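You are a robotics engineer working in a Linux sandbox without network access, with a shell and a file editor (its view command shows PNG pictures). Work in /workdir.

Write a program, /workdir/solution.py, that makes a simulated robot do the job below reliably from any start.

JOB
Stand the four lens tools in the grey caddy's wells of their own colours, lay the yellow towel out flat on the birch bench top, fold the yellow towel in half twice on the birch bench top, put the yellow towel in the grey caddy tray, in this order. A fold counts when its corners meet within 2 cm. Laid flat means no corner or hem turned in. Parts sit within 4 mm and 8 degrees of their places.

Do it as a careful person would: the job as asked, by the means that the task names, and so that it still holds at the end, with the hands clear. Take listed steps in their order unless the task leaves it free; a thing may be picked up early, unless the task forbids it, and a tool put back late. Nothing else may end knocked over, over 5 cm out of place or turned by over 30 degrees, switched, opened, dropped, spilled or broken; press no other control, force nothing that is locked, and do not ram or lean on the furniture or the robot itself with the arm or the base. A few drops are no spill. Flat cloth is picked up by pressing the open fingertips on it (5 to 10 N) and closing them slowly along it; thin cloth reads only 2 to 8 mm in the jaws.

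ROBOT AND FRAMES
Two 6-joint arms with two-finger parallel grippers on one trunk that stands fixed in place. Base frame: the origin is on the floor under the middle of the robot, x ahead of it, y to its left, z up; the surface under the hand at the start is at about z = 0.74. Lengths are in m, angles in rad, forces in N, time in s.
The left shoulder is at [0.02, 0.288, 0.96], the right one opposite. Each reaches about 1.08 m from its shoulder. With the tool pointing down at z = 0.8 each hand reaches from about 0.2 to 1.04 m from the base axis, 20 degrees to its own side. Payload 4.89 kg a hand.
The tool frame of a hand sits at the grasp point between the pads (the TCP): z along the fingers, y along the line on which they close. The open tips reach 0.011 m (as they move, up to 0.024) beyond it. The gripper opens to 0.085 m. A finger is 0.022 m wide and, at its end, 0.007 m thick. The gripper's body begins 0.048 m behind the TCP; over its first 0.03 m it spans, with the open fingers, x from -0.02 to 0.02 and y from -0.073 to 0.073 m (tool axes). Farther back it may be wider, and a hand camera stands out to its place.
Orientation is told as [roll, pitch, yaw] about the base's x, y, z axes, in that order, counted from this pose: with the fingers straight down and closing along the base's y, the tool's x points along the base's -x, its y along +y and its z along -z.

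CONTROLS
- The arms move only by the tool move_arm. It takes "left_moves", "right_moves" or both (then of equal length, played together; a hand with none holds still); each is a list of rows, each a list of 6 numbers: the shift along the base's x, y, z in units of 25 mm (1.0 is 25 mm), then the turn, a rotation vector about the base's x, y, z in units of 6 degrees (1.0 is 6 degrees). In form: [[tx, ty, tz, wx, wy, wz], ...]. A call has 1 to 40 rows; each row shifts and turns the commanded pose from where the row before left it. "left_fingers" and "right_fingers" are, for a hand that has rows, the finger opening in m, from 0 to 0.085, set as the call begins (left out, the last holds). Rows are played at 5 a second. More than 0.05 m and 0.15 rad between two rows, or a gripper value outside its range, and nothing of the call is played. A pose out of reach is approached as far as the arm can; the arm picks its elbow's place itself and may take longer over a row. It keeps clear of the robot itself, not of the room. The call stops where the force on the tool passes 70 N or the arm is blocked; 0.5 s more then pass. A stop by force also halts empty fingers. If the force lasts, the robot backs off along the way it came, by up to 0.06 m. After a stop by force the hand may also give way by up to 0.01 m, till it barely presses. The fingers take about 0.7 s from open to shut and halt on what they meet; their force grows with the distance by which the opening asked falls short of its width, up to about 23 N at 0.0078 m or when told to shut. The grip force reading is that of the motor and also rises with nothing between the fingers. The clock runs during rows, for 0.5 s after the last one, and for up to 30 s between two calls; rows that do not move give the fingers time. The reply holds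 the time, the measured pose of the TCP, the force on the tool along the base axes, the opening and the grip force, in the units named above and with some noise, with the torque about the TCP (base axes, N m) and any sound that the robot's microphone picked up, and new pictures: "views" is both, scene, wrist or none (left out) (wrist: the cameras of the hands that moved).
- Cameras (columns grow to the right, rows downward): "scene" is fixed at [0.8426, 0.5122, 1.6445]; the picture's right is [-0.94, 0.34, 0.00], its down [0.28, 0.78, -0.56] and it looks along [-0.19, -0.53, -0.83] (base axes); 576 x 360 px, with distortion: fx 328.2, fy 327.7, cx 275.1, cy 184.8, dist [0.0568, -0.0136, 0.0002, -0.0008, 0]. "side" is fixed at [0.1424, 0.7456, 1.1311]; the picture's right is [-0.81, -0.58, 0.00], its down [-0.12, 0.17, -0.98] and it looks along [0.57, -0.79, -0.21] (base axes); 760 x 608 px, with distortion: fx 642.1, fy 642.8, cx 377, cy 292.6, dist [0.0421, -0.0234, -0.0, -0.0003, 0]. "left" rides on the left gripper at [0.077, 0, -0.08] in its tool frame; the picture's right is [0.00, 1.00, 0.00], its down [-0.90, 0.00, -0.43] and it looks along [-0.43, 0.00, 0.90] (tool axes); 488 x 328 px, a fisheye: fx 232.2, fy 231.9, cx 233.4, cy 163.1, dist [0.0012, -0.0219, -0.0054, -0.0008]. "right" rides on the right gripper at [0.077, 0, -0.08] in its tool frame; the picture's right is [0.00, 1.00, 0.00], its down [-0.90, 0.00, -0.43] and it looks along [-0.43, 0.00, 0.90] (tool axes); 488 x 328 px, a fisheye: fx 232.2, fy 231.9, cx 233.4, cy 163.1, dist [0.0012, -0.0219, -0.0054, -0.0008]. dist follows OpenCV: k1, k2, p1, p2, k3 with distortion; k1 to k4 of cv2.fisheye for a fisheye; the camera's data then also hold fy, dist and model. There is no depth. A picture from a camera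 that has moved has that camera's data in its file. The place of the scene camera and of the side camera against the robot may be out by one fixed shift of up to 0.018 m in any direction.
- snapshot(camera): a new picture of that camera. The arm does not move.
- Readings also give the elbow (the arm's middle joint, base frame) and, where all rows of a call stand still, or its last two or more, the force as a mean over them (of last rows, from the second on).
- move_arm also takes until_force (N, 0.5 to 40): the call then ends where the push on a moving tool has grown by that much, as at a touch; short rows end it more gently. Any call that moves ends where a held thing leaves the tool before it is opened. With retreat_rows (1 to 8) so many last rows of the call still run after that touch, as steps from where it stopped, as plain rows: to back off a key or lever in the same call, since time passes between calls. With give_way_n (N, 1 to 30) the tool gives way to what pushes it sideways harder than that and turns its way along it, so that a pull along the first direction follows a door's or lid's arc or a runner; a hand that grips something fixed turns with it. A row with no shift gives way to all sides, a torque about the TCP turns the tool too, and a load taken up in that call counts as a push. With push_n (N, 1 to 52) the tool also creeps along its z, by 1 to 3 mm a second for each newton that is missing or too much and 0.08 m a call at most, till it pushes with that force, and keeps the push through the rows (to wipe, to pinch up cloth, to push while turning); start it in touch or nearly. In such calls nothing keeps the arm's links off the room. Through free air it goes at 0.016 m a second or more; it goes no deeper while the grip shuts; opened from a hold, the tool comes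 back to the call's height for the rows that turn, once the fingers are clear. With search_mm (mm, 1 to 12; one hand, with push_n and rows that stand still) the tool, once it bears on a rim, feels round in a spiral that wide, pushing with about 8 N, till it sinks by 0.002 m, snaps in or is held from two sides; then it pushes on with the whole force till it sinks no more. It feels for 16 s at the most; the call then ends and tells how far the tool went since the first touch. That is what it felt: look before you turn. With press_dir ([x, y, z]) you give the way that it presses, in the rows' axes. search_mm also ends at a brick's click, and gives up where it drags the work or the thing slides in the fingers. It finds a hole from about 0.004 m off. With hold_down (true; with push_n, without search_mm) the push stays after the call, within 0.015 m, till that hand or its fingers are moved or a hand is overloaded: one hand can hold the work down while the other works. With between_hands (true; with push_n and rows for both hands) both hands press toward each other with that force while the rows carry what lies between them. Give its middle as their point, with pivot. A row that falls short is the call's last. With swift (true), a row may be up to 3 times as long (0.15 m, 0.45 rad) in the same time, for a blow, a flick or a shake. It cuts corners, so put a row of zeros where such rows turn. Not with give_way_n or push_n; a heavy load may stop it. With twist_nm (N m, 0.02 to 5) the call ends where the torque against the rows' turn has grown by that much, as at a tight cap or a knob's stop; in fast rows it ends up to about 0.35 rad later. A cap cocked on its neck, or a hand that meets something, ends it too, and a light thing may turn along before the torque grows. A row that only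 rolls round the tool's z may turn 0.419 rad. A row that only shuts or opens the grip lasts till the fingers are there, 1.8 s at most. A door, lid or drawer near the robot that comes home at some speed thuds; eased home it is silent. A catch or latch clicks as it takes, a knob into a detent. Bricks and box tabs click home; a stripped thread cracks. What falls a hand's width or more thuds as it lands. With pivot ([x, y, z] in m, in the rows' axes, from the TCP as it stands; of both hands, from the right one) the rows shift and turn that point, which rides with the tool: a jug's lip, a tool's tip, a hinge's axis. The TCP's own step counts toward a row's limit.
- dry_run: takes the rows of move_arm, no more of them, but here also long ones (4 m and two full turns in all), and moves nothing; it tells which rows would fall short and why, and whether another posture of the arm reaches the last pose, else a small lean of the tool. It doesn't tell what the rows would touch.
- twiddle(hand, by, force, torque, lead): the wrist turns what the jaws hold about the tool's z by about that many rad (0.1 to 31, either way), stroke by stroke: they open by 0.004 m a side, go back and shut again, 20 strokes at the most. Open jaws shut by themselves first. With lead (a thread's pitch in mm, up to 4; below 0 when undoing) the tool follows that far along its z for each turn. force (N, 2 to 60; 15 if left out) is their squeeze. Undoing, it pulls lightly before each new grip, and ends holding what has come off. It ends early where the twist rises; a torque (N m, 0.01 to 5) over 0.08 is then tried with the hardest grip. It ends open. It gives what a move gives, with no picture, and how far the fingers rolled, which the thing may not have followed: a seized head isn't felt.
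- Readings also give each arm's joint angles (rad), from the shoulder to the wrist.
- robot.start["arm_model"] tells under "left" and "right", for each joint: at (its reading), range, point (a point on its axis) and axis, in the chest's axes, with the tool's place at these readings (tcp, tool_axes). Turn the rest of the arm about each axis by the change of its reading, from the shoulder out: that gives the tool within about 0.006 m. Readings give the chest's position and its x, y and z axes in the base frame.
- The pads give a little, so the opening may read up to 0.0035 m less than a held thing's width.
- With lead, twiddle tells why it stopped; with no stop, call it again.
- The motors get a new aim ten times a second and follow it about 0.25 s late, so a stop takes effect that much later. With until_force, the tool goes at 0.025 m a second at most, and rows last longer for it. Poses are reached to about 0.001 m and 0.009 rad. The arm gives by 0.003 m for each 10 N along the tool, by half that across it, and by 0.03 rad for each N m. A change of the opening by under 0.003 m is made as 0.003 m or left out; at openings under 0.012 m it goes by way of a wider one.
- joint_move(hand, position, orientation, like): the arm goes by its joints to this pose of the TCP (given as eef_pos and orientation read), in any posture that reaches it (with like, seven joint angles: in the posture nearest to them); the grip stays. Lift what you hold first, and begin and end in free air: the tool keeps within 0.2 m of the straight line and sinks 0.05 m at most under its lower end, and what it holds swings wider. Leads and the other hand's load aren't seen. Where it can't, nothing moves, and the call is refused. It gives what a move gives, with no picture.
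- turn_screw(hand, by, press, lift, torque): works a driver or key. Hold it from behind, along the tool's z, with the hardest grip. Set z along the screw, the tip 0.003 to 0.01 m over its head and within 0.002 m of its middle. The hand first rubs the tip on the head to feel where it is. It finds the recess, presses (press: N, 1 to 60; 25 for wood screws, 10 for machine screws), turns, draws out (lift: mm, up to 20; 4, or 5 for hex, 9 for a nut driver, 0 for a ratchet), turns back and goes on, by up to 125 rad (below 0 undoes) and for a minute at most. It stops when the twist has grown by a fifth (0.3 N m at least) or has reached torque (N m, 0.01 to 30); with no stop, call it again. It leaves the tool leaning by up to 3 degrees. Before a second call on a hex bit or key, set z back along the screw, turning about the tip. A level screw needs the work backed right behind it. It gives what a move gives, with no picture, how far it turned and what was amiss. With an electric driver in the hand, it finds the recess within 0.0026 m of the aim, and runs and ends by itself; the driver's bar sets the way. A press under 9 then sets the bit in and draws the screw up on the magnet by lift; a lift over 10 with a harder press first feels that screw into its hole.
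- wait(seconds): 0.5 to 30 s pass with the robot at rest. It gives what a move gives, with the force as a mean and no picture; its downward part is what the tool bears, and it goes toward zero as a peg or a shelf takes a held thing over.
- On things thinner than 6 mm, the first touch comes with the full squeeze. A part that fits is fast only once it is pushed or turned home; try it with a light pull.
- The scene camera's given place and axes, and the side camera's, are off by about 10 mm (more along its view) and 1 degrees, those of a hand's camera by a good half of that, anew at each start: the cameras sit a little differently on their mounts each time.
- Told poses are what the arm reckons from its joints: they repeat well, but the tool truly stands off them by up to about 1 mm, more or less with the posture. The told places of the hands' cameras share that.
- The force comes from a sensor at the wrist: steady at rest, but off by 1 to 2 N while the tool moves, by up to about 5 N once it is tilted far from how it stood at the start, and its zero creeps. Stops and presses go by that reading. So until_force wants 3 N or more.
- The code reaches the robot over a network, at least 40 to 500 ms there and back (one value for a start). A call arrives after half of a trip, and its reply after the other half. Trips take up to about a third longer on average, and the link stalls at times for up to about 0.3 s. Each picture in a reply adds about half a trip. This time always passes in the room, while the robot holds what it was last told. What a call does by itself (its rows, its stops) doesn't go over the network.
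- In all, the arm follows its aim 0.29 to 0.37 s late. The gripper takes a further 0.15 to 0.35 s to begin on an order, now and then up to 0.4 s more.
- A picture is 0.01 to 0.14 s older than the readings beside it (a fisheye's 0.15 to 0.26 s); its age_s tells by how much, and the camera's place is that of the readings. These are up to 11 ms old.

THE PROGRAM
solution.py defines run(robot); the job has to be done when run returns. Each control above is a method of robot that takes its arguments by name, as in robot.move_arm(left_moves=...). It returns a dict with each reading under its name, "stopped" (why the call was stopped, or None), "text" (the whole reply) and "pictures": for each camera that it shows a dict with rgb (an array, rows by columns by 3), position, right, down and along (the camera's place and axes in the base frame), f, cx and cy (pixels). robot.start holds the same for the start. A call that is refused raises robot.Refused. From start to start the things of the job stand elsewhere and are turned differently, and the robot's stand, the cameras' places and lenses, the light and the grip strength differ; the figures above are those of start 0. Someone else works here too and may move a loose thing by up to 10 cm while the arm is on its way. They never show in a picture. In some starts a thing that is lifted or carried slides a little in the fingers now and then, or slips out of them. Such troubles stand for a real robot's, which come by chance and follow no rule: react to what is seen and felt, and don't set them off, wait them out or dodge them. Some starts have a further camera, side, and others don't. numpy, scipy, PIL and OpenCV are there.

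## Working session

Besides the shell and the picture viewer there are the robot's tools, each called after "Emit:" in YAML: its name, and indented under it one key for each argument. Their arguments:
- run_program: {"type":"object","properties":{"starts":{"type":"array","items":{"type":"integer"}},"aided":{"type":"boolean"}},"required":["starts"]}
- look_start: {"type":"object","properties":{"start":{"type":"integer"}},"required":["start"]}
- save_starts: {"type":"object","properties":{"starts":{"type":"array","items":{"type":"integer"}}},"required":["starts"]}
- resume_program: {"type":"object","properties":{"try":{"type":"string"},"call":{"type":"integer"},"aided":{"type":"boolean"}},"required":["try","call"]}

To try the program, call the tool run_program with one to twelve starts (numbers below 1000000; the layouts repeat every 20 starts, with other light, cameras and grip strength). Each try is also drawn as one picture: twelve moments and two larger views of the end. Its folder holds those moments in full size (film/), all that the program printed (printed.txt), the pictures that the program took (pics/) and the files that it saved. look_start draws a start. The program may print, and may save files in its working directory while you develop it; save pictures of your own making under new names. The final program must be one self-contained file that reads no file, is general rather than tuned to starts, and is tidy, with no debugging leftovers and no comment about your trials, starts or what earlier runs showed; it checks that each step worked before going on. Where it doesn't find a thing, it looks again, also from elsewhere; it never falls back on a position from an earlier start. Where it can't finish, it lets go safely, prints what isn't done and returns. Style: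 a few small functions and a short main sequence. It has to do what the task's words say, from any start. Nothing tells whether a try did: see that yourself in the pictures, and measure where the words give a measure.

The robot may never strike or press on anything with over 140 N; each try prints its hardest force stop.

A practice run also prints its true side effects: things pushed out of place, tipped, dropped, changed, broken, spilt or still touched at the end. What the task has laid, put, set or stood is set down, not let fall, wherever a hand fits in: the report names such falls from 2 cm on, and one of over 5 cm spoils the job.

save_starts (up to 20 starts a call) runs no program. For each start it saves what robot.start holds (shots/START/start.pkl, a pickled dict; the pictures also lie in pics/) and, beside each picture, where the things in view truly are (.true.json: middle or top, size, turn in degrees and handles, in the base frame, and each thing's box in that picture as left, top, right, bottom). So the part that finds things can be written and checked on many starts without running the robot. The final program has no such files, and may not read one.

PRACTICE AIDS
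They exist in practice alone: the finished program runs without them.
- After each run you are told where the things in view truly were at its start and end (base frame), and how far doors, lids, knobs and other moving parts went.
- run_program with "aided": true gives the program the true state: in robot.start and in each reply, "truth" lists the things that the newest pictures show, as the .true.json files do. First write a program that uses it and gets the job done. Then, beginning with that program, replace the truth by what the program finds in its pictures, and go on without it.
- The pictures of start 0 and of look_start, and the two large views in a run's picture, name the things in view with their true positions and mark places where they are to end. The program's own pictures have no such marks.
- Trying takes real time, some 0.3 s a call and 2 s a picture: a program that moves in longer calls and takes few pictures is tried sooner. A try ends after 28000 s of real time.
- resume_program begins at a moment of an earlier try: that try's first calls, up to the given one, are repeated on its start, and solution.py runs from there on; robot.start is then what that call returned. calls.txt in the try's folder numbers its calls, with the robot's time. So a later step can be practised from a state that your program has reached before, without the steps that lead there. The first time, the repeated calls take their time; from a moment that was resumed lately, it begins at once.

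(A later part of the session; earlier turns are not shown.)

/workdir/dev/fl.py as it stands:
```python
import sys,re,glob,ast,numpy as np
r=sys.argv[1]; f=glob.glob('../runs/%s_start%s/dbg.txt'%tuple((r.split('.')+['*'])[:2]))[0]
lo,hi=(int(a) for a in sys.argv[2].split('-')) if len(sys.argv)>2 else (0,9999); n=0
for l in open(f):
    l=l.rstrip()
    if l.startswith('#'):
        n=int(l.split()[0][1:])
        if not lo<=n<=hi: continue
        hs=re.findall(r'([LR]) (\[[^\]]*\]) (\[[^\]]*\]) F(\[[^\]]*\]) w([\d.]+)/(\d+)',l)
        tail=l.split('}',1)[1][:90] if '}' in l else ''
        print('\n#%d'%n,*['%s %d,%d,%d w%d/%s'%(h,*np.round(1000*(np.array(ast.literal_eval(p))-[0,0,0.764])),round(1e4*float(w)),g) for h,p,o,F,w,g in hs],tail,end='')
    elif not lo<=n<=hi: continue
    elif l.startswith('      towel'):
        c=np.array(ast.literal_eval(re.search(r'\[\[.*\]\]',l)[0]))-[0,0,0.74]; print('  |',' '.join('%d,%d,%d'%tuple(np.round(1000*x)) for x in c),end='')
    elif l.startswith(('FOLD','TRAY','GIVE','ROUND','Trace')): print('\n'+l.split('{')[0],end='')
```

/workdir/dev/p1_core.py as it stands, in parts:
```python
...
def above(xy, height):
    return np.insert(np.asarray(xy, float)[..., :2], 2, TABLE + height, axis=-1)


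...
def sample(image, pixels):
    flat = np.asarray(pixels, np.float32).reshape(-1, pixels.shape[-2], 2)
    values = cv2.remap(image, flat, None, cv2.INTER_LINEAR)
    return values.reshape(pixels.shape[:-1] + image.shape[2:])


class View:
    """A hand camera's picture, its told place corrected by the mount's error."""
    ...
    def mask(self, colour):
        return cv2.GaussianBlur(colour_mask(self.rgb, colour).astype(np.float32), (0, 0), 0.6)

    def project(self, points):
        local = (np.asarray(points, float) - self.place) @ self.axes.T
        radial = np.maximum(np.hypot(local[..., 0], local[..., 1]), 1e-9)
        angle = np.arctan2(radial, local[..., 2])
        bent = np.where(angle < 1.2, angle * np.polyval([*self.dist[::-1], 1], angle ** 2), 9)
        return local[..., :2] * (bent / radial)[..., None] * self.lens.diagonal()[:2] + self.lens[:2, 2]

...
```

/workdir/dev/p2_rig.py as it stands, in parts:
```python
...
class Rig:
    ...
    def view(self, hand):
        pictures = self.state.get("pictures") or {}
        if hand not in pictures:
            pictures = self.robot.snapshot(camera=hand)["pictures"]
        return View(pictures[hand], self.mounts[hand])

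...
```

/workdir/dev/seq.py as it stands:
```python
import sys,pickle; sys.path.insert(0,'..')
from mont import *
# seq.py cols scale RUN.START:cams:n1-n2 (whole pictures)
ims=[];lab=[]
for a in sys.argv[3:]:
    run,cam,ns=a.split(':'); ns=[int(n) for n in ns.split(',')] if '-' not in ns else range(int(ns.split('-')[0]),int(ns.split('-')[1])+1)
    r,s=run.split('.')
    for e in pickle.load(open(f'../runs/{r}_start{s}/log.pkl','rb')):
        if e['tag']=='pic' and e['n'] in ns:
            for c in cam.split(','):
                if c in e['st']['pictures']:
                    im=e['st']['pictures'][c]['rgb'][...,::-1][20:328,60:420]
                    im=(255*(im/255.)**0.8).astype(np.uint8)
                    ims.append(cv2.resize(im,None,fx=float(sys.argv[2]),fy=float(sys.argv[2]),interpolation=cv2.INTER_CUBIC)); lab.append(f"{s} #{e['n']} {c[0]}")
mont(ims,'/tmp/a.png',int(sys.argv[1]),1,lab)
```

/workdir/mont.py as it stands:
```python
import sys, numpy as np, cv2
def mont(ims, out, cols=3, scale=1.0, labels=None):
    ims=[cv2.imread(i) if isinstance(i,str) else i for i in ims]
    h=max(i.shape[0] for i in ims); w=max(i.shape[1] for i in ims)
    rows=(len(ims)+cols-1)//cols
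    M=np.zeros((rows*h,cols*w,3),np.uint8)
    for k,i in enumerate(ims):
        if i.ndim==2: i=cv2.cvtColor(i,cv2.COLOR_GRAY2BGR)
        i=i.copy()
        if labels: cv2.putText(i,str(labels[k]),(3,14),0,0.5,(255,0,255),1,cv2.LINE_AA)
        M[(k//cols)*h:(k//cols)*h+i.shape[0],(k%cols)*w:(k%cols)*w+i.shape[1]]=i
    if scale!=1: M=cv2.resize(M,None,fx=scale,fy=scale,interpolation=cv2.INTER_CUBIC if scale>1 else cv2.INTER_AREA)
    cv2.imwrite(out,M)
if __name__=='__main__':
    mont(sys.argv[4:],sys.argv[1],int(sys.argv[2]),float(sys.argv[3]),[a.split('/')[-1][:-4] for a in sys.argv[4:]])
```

View /tmp/a.png

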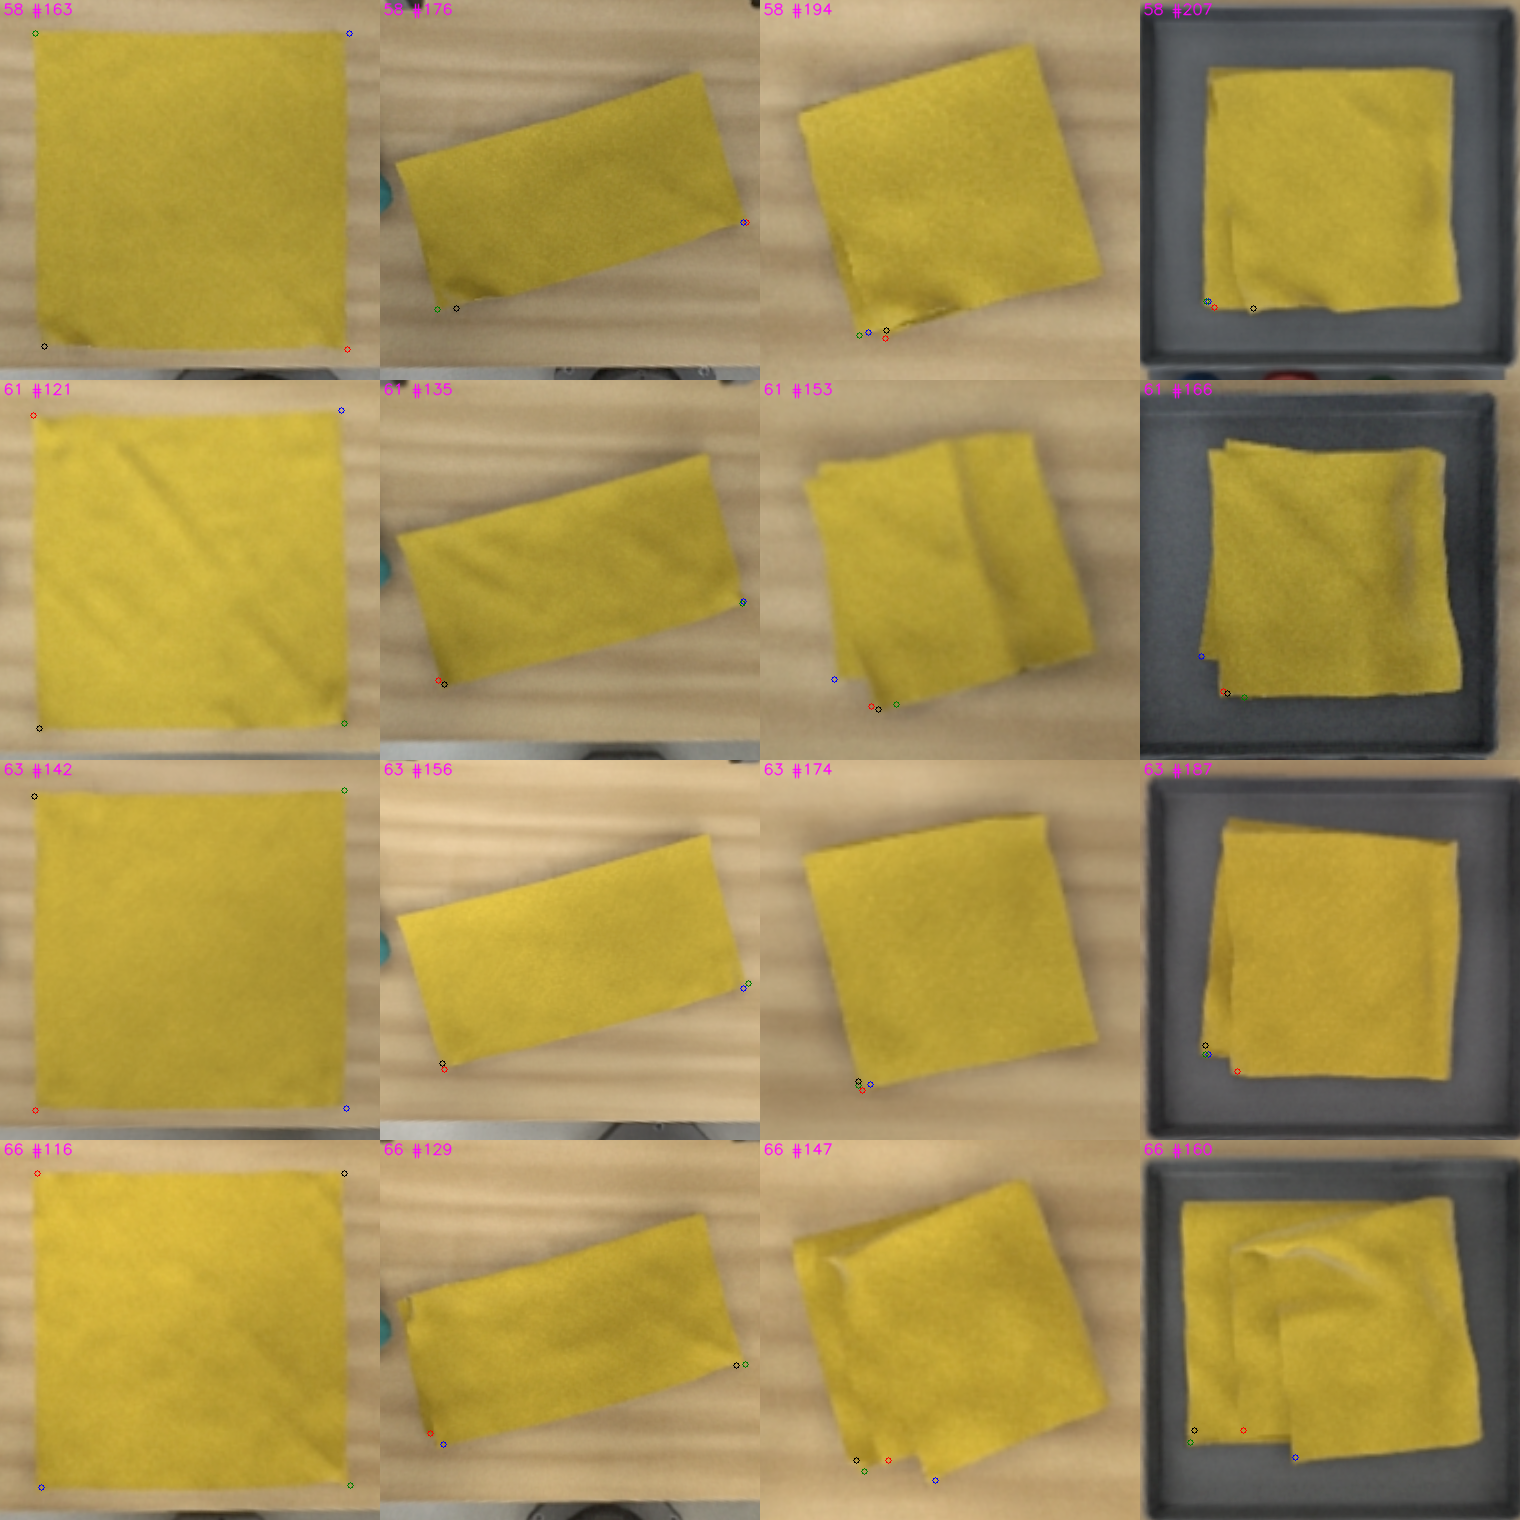

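```bash
cd /workdir/dev; python3 -c "import mujoco" 2>&1; nproc; free -g | head -2; python3 - <<'EOF'
import pickle
L=pickle.load(open('../runs/030_start63/log.pkl','rb'))
m=[e for e in L if e['tag']=='mounts'][0]; print(m)
e=[e for e in L if e['tag']=='pic' and e['n']==174][0]
for t in e['st']['truth']: print(t)
EOF
sed -n 170,180p ../runs/030_start63/calls.txt | cut -c1-200; grep -h "^FOLD2" ../runs/030_start{58,61,63,66}/dbg.txt | grep -o "'wipe2': [0-9.]*"; ls ../runs/030_start63
```

```text
2
               total        used        free      shared  buff/cache   available
Mem:               3           0           3           0           0           3
{'tag': 'mounts', 'mounts': {'left': array([ 0.00708911, -0.00797941, -0.00201338, -0.00042161, -0.00410857,
       -0.00976908]), 'right': array([ 0.00771401, -0.01380303,  0.00137947, -0.00252692, -0.00441913,
       -0.00852009])}, 'caddy': array([ 0.65578   , -0.14844926,  0.00190231])}
{'name': 'blue spray bottle', 'centre': [0.654, -0.065, 0.791], 'size': [0.032, 0.032, 0.095], 'yaw': -33.0, 'tilt': 0, 'foot_top_z': [0.744, 0.839]}
{'name': 'red blower', 'centre': [0.654, -0.125, 0.8], 'size': [0.046, 0.046, 0.112], 'yaw': 135.0, 'tilt': 0, 'foot_top_z': [0.744, 0.856]}
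{'name': 'green swab tube', 'centre': [0.655, -0.186, 0.784], 'size': [0.027, 0.027, 0.08], 'yaw': 150.0, 'tilt': 0, 'foot_top_z': [0.744, 0.824]}
{'name': 'orange brush', 'centre': [0.655, -0.237, 0.785], 'size': [0.02, 0.02, 0.082], 'yaw': -94.0, 'tilt': 0, 'foot_top_z': [0.744, 0.826]}
{'name': 'yellow towel', 'centre': [0.756, 0.176, 0.745], 'corners': [[0.665, 0.233, 0.744], [0.697, 0.08, 0.753], [0.845, 0.122, 0.748], [0.814, 0.27, 0.759]], 'top_z': 0.762, 'own_corners': [[0.665, 0.233, 0.744], [0.669, 0.228, 0.741], [0.668, 0.236, 0.742], [0.671, 0.236, 0.744]], 'lies_open': 0.26}
{'name': 'birch bench top', 'top': [0.852, 0.35, 0.74], 'size': [1.34, 0.665], 'yaw': -90.0}
{'name': 'grey caddy tray', 'top': [0.795, -0.15, 0.744], 'size': [0.226, 0.216], 'yaw': -90.0}
{'name': 'grey caddy', 'centre': [0.767, -0.15, 0.753], 'size': [0.236, 0.283, 0.026], 'yaw': -90.0, 'tilt': 0, 'foot_top_z': [0.74, 0.766]}
170 462.6 s move_arm
171 464.4 s move_arm
172 466.5 s move_arm
173 468.4 s move_arm
174 474.1 s move_arm
175 477.4 s move_arm
176 481.4 s move_arm
177 484.2 s move_arm
178 485.9 s move_arm
179 488.1 s move_arm
180 489.4 s move_arm
'wipe2': 0.03
'wipe2': 0.001
'wipe2': 0.03
'wipe2': 0.03
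calls.txt
dbg.txt
film
film.png
log.pkl
pics
printed.txt
solution.py
```

```bash
cd /workdir/dev; python3 seq.py 6 0.9 030.63:left,right:158,161,162,165,166,171,172 030.63:right:177,180,181,182,183,184,185,186 
```

```text
(no output)
```

View /tmp/a.png

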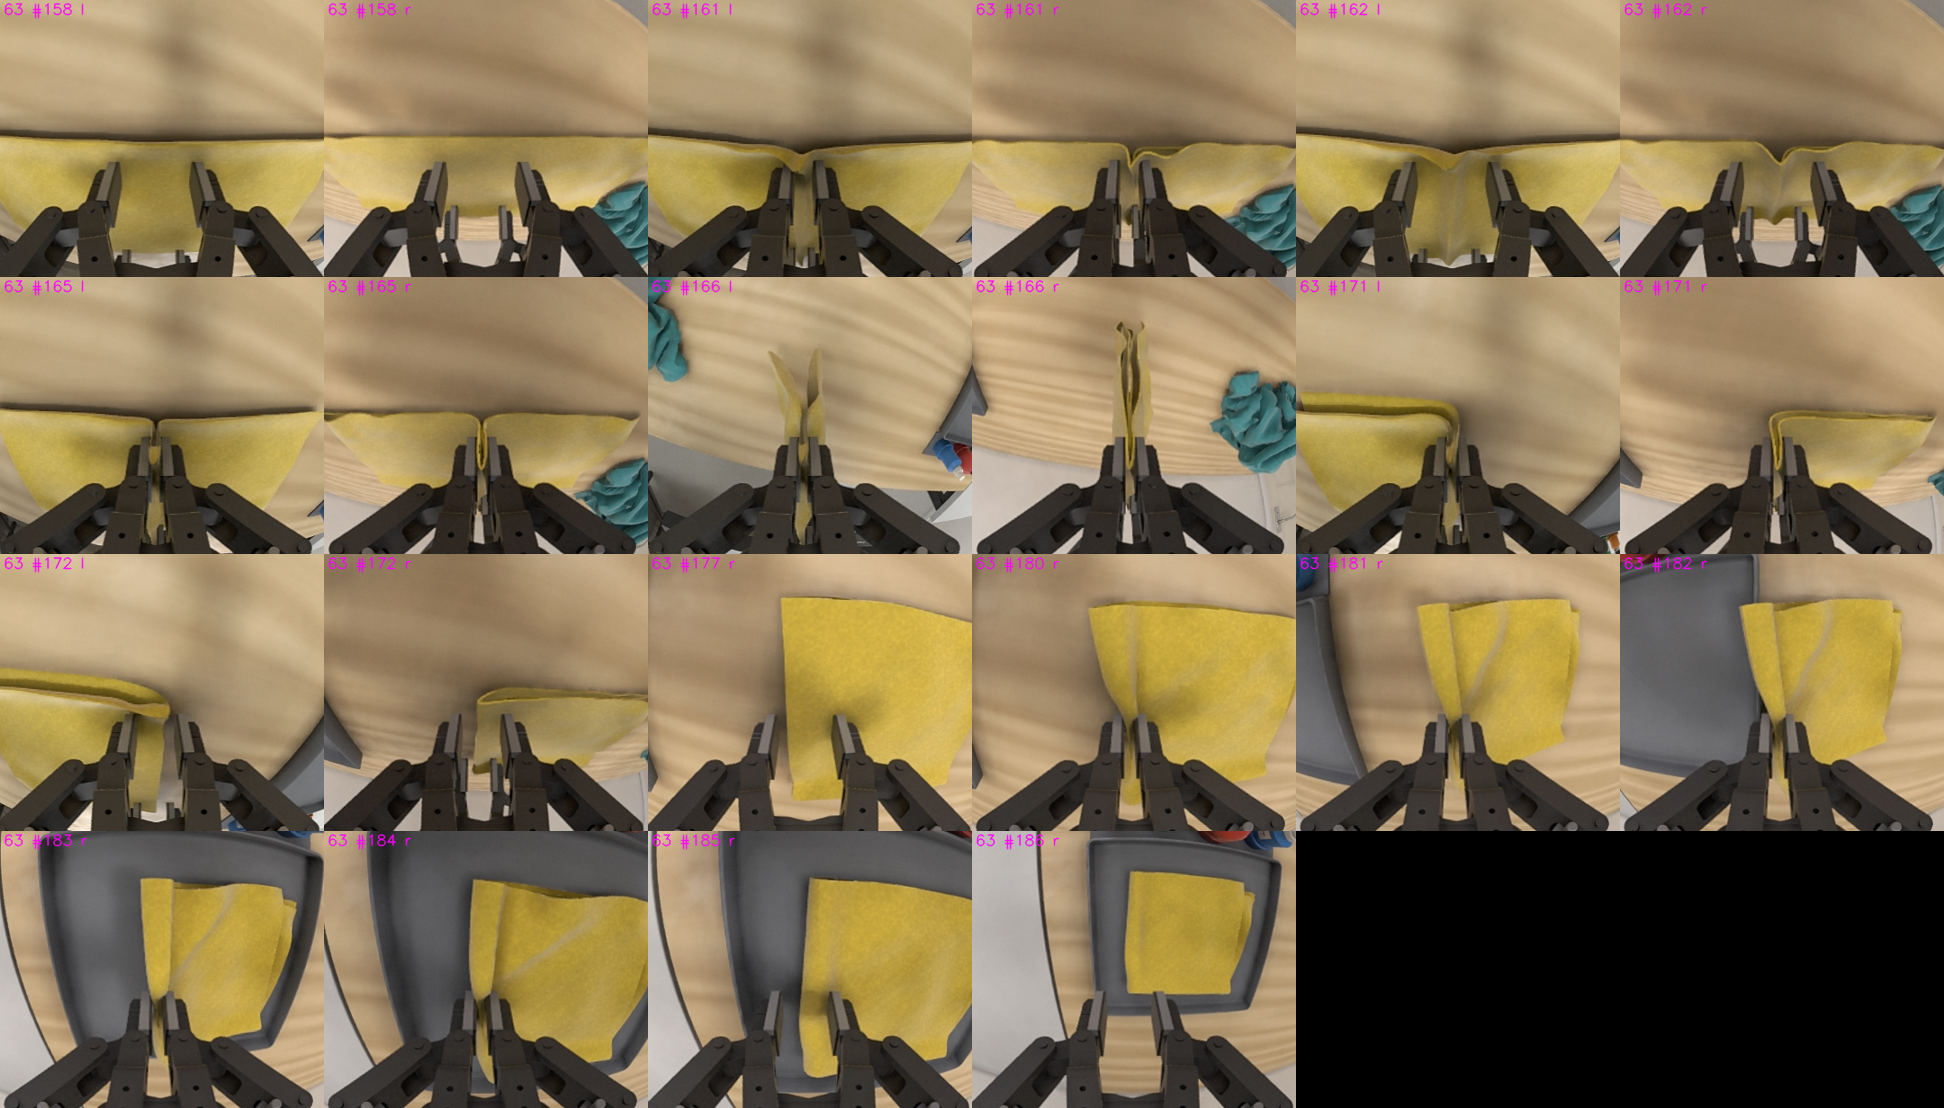

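```bash
cd /workdir/dev; python3 fl.py 030.61 134-153 | cut -c1-150; python3 seq.py 8 0.68 030.66:left,right:131,134,135,138,139,141,144,145 030.61:left,right:137,140,141,144,145,146,147,148,149,150,151,152 030.58:left,right:181,185,186,192
```

```text
#134 L 760,286,136 w251/0 R 831,17,135 w248/0 
#135 L 792,135,282 w853/0 R 586,-250,257 w853/0 
FOLD1 [0.316, 0.1598, 0.3161, 0.1579] [0.0022, 0.0011, 0.0072, 0.0022] ('TRUE', [10, 18], 0.757) [0.0024, 0.0027] 
#136 L 783,148,50 w451/0 R 670,116,52 w451/0 
#137 L 781,145,7 w451/0 R 669,119,8 w451/0 
#138 L 781,146,0 w456/2 R 668,118,3 w451/0 
#139 L 781,145,2 w108/4 R 669,119,5 w119/0 
#140 L 780,145,4 w97/0 R 669,119,8 w119/0   | 627,253,1 716,-32,5 700,-23,11 624,247,18
#141 L 780,145,5 w448/0 R 669,119,8 w448/0   | 625,257,1 716,-34,5 700,-26,11 622,251,18
#142 L 780,144,0 w456/2 R 668,119,3 w451/0 
#143 L 781,145,2 w41/26 R 669,119,5 w35/27 
#144 L 780,145,9 w35/27 R 668,119,13 w35/26   | 626,224,1 713,-16,7 691,-3,10 627,220,18
#145 L 780,145,171 w35/27 R 669,119,172 w35/27   | 667,120,48 681,100,34 666,86,55 657,140,54
#146 L 803,277,140 w35/27 R 692,247,141 w35/27   | 693,242,17 708,224,3 693,211,24 682,263,22
#147 L 826,190,114 w35/27 R 716,160,116 w35/26   | 702,195,1 709,204,1 709,148,1 697,200,7
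#148 L 841,132,86 w35/27 R 731,102,87 w35/26   | 704,168,1 711,178,1 702,137,1 701,170,15
#149 L 854,83,40 w35/27 R 744,54,42 w35/27   | 706,157,4 714,167,1 702,125,1 705,156,19
#150 L 865,45,14 w41/26 R 754,14,12 w35/27   | 713,125,7 730,150,1 715,109,1 712,120,23
#151 L 865,44,9 w251/0 R 754,14,11 w248/0   | 713,131,4 731,155,1 714,114,1 711,126,20
#152 L 865,44,136 w251/0 R 754,14,136 w248/0   | 713,131,4 731,155,1 714,114,1 711,126,21
#153 L 805,90,288 w853/0 R 649,-290,256 w853/0 
FOLD2 [0.1577, 0.171, 0.1673, 0.147] [0.0052, 0.0038, 0.0186, 0.0064] ('TRUE', [17, 18, 24, 30, 41, 44], 0.766) [0.0035, 0.0035] 
```

View /tmp/a.png

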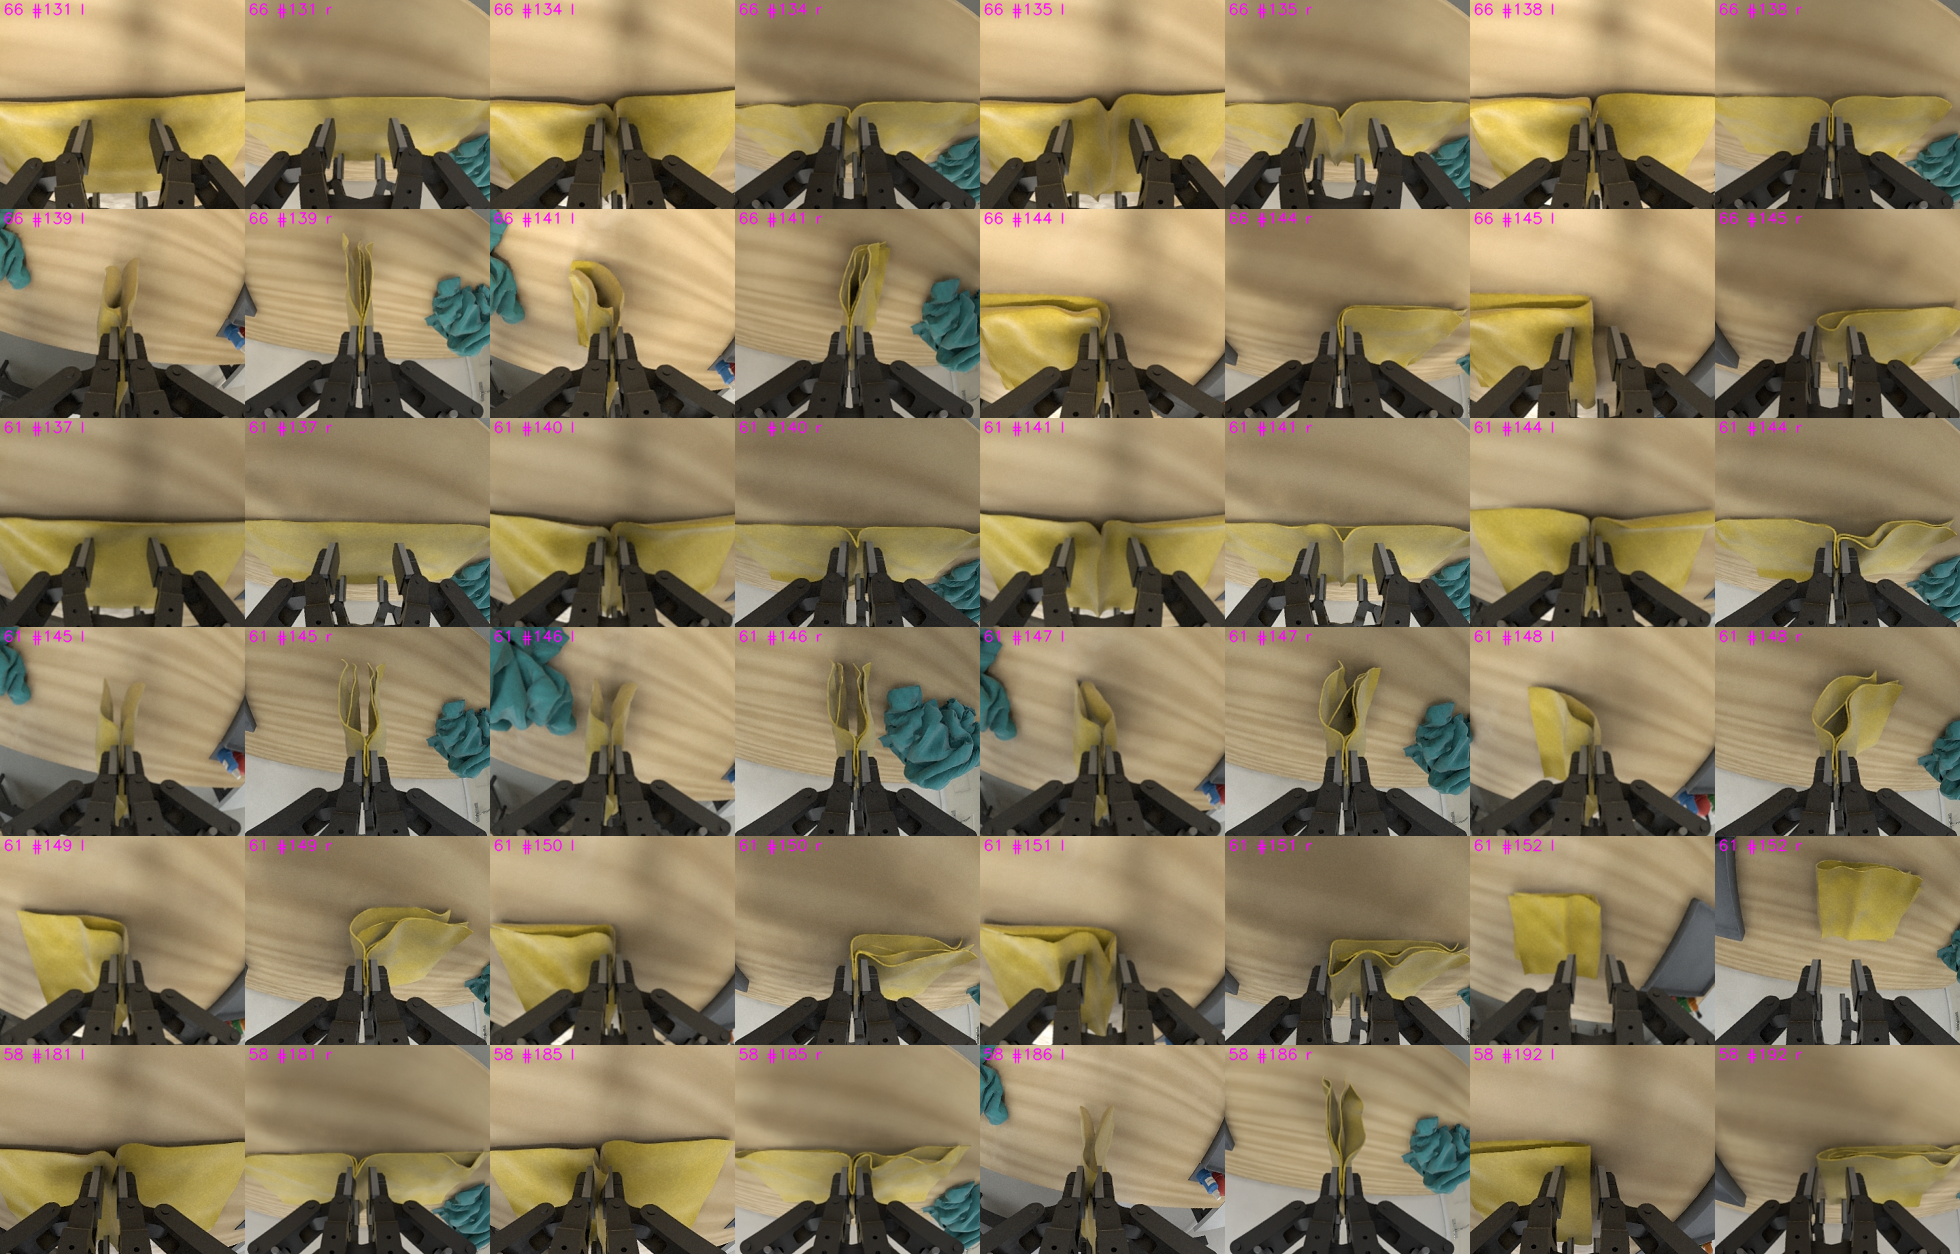

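```bash
cd /workdir/dev; for x in 61:138 61:139 61:142 63:159 63:160 63:163 58:179 58:180 66:132 66:136; do s=${x%:*}; n=${x#*:}; echo -n "$s "; grep "^#$n " ../runs/030_start$s/dbg.txt | grep -oE "F\[[^]]*\] w[0-9./]*" | tr '\n' ' '; echo; done
python3 - <<'EOF'
import glob,json
for s in range(20):
    f=glob.glob(f'/workdir/shots/{s}/pics/*scene*.true.json')
    if not f: print(s,'none'); continue
    T=json.load(open(f[0])); T=T if isinstance(T,list) else T.get('things',T)
    b=[t for t in T if t['name']=='birch bench top'][0]; c=[t for t in T if t['name']=='grey caddy tray']
    print(s,round(b['top'][0]-0.3325,3),b['top'][1],b['yaw'],c[0]['top'][:2] if c else None,c[0]['yaw'] if c else None, end=' | ')
EOF
```

```text
61 F[-1.0, -0.4, 9.9] w0.0456/2 F[-0.3, 0.9, 2.7] w0.0451/0 
61 F[1.3, -1.4, 9.5] w0.0108/4 F[-0.2, 0.5, 10.7] w0.0119/0 
61 F[-2.1, -0.9, 13.9] w0.0456/2 F[-0.1, 0.7, 3.1] w0.0451/0 
63 F[-1.8, -0.5, 9.3] w0.0460/1 F[-0.7, -0.9, 7.1] w0.0460/1 
63 F[-1.4, -0.8, 11.9] w0.0129/3 F[0.3, -0.2, 11.2] w0.0125/1 
63 F[-1.2, 0.0, 10.4] w0.0460/2 F[-0.7, -1.3, 11.2] w0.0456/2 
58 F[-2.0, 0.1, 9.3] w0.0455/1 F[0.9, -1.5, 8.5] w0.0461/1 
58 F[-0.9, 1.9, 9.0] w0.0113/2 F[0.3, 0.3, 11.2] w0.0119/4 
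66 F[-0.3, -0.3, 9.2] w0.0456/1 F[-0.9, -0.1, 11.5] w0.0456/2 
66 F[-3.6, -0.1, 15.6] w0.0456/3 F[-2.7, 2.9, 16.1] w0.0360/3 
0 0.519 0.2 -90.0 [0.795, -0.3] -90.0 | 1 0.57 0.25 -90.0 [0.845, -0.25] -90.0 | 2 0.47 0.3 -90.0 [0.745, -0.2] -90.0 | 3 0.519 0.35 -90.0 [0.795, -0.15] -90.0 | 4 0.519 0.2 -90.0 [0.795, -0.3] -90.0 | 5 0.47 0.15 -90.0 [0.745, -0.35] -90.0 | 6 0.47 0.2 -90.0 [0.745, -0.3] -90.0 | 7 0.57 0.15 -90.0 [0.845, -0.35] -90.0 | 8 0.57 0.35 -90.0 [0.845, -0.15] -90.0 | 9 0.619 0.3 -90.0 [0.895, -0.2] -90.0 | 10 0.471 0.35 -90.0 [0.745, -0.15] -90.0 | 11 0.519 0.25 -90.0 [0.795, -0.25] -90.0 | 12 0.57 0.3 -90.0 [0.845, -0.2] -90.0 | 13 0.52 0.3 -90.0 [0.795, -0.2] -90.0 | 14 0.57 0.2 -90.0 [0.845, -0.3] -90.0 | 15 0.519 0.35 -90.0 [0.795, -0.15] -90.0 | 16 0.519 0.2 -90.0 [0.795, -0.3] -90.0 | 17 0.571 0.3 -90.0 [0.845, -0.2] -90.0 | 18 0.42 0.3 -90.0 [0.695, -0.2] -90.0 | 19 0.519 0.35 -90.0 [0.795, -0.15] -90.0 | 
```

```bash
cd /workdir/dev; cat > fe.py <<'EOF'
import sys; a=sys.argv; sys.argv=['x']
exec(open('rounds.py').read().split("if __name__")[0])
def front_edge(view, xy):
    grid = np.stack(np.meshgrid(np.arange(-0.3, 0, 0.0005), np.linspace(-0.2, 0.2, 21)), axis=-1) + xy
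    wood = sample(view.mask("wood"), view.project(above(grid, 0)))
    steps = [np.correlate(row, np.r_[-np.ones(30), np.ones(30)]) for row in wood]
    return grid[0, 30 + np.sum(steps, axis=0).argmax(), 0]
def front2(view, xy):
    grid = np.stack(np.meshgrid(np.arange(-0.3, 0, 0.0005), np.linspace(-0.2, 0.2, 41)), axis=-1) + xy
    rgb = sample(view.rgb, view.project(above(grid, 0)))
    warm = np.median(rgb[..., 0] - rgb[..., 2], axis=0) if 0 else (rgb[..., 0] - rgb[..., 2]).clip(0, 0.5).mean(axis=0)
    return grid[0, 10 + np.correlate(warm, np.r_[-np.ones(10), np.ones(10)]).argmax(), 0]
for run in sorted(glob.glob('../runs/030_start*')+glob.glob('../runs/025_start*')):
    L=pickle.load(open(run+'/log.pkl','rb')); m=[e for e in L if e['tag']=='mounts']
    if not m: continue
    m=m[0]; out=[]
    for e in L:
        if e['tag']=='pic':
            last=e; b=[t for t in e['st'].get('truth') or [] if t['name']=='birch bench top']
            if b: xf=b[0]['top'][0]-0.3325
        if e['tag']=='round':
            v=View(last['st']['pictures']['left'],m['mounts']['left']); xy=m['caddy'][:2]+[0.05,0.37]
            out.append('%d/%d(%d)'%(round(1000*(front_edge(v,xy)-xf)),round(1000*(front2(v,xy)-xf)),round(1000*(v.place[0]-xf))))
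    print(run[8:],round(xf,3),*out[:7])
EOF
python3 fe.py
```

```text
025_start44 0.519 -11/-9(101) -13/-9(122) -10/-9(123) -17/-12(123) -10/-9(123) -10/-9(122) -36/-30(123)
025_start45 0.47 -7/-7(137) -16/-13(132) -7/-7(137) -5/-27(131) -8/-7(132) -22/-19(132) -7/-7(131)
025_start46 0.47 -14/-13(162) -13/-12(151) -14/-12(151) -13/-13(151) -16/-13(152) -18/-13(152) -18/-13(152)
025_start47 0.57 -13/-11(58) -21/-16(37) -13/-12(73) -13/-12(74) -16/-13(74) -17/-12(74) -24/-18(74)
025_start48 0.57 -10/-8(135) -10/-7(131) -10/-8(132) -11/-9(131) -11/-9(130) -13/-9(132) -13/-8(131)
025_start49 0.619 -5/-5(80) -7/-7(79) -8/-7(81) -6/-7(75) -3/-22(78) -3/-23(75) -6/-7(75)
025_start50 0.47 -12/-13(188) -13/-13(180) -29/-25(179) -13/-13(178) -10/-35(179) -39/-33(179) -15/-13(179)
025_start51 0.519 -12/-11(124) -13/-12(142) -13/-12(114) -12/-20(142) -12/-11(113) -11/-10(114) -12/-11(119)
025_start52 0.571 -13/-11(102) -14/-11(124) -17/-12(120) -13/-12(124) -13/-12(123) -13/-11(125) -13/-11(125)
025_start53 0.52 -11/-9(139) -10/-9(160) -10/-9(161) -11/-9(159) -30/-22(161) -10/-9(159) -11/-9(160)
025_start54 0.57 -11/-9(80) -12/-9(97) -11/-9(77) -35/-29(96) -11/-9(96) -10/-9(98) -11/-9(75)
025_start55 0.519 -14/-13(160) -24/-20(89) -13/-12(173) -14/-12(151) -16/-14(151) -34/-26(150) -14/-12(150)
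030_start57 0.57 -14/-11(104) -15/-12(121) -21/-17(74) -32/-20(75) -41/-35(70)
030_start58 0.419 -9/-8(184) -18/-13(74) -11/-8(180) -11/-9(180) -11/-9(180) -17/-14(180) -9/-8(180)
030_start59 0.519 -13/-12(160) -21/-17(150) -30/-26(102) -17/-13(150) -34/-28(150) -13/-12(150) -24/-19(149)
030_start60 0.519 -12/-10(100) -21/-12(48) -12/-11(117) -20/-16(117) -23/-19(117) -12/-11(116) -12/-10(116)
030_start61 0.57 -11/-10(102) -21/-18(97) -26/-20(92) -14/-11(97) -10/-10(97)
030_start63 0.519 -9/-7(123) -8/-7(76) -9/-7(149) -11/-8(56) -11/-8(149) -7/-6(148)
030_start66 0.47 -11/-10(161) -12/-10(155) -35/-29(155) -16/-12(156) -11/-10(155)
030_start68 0.57
```

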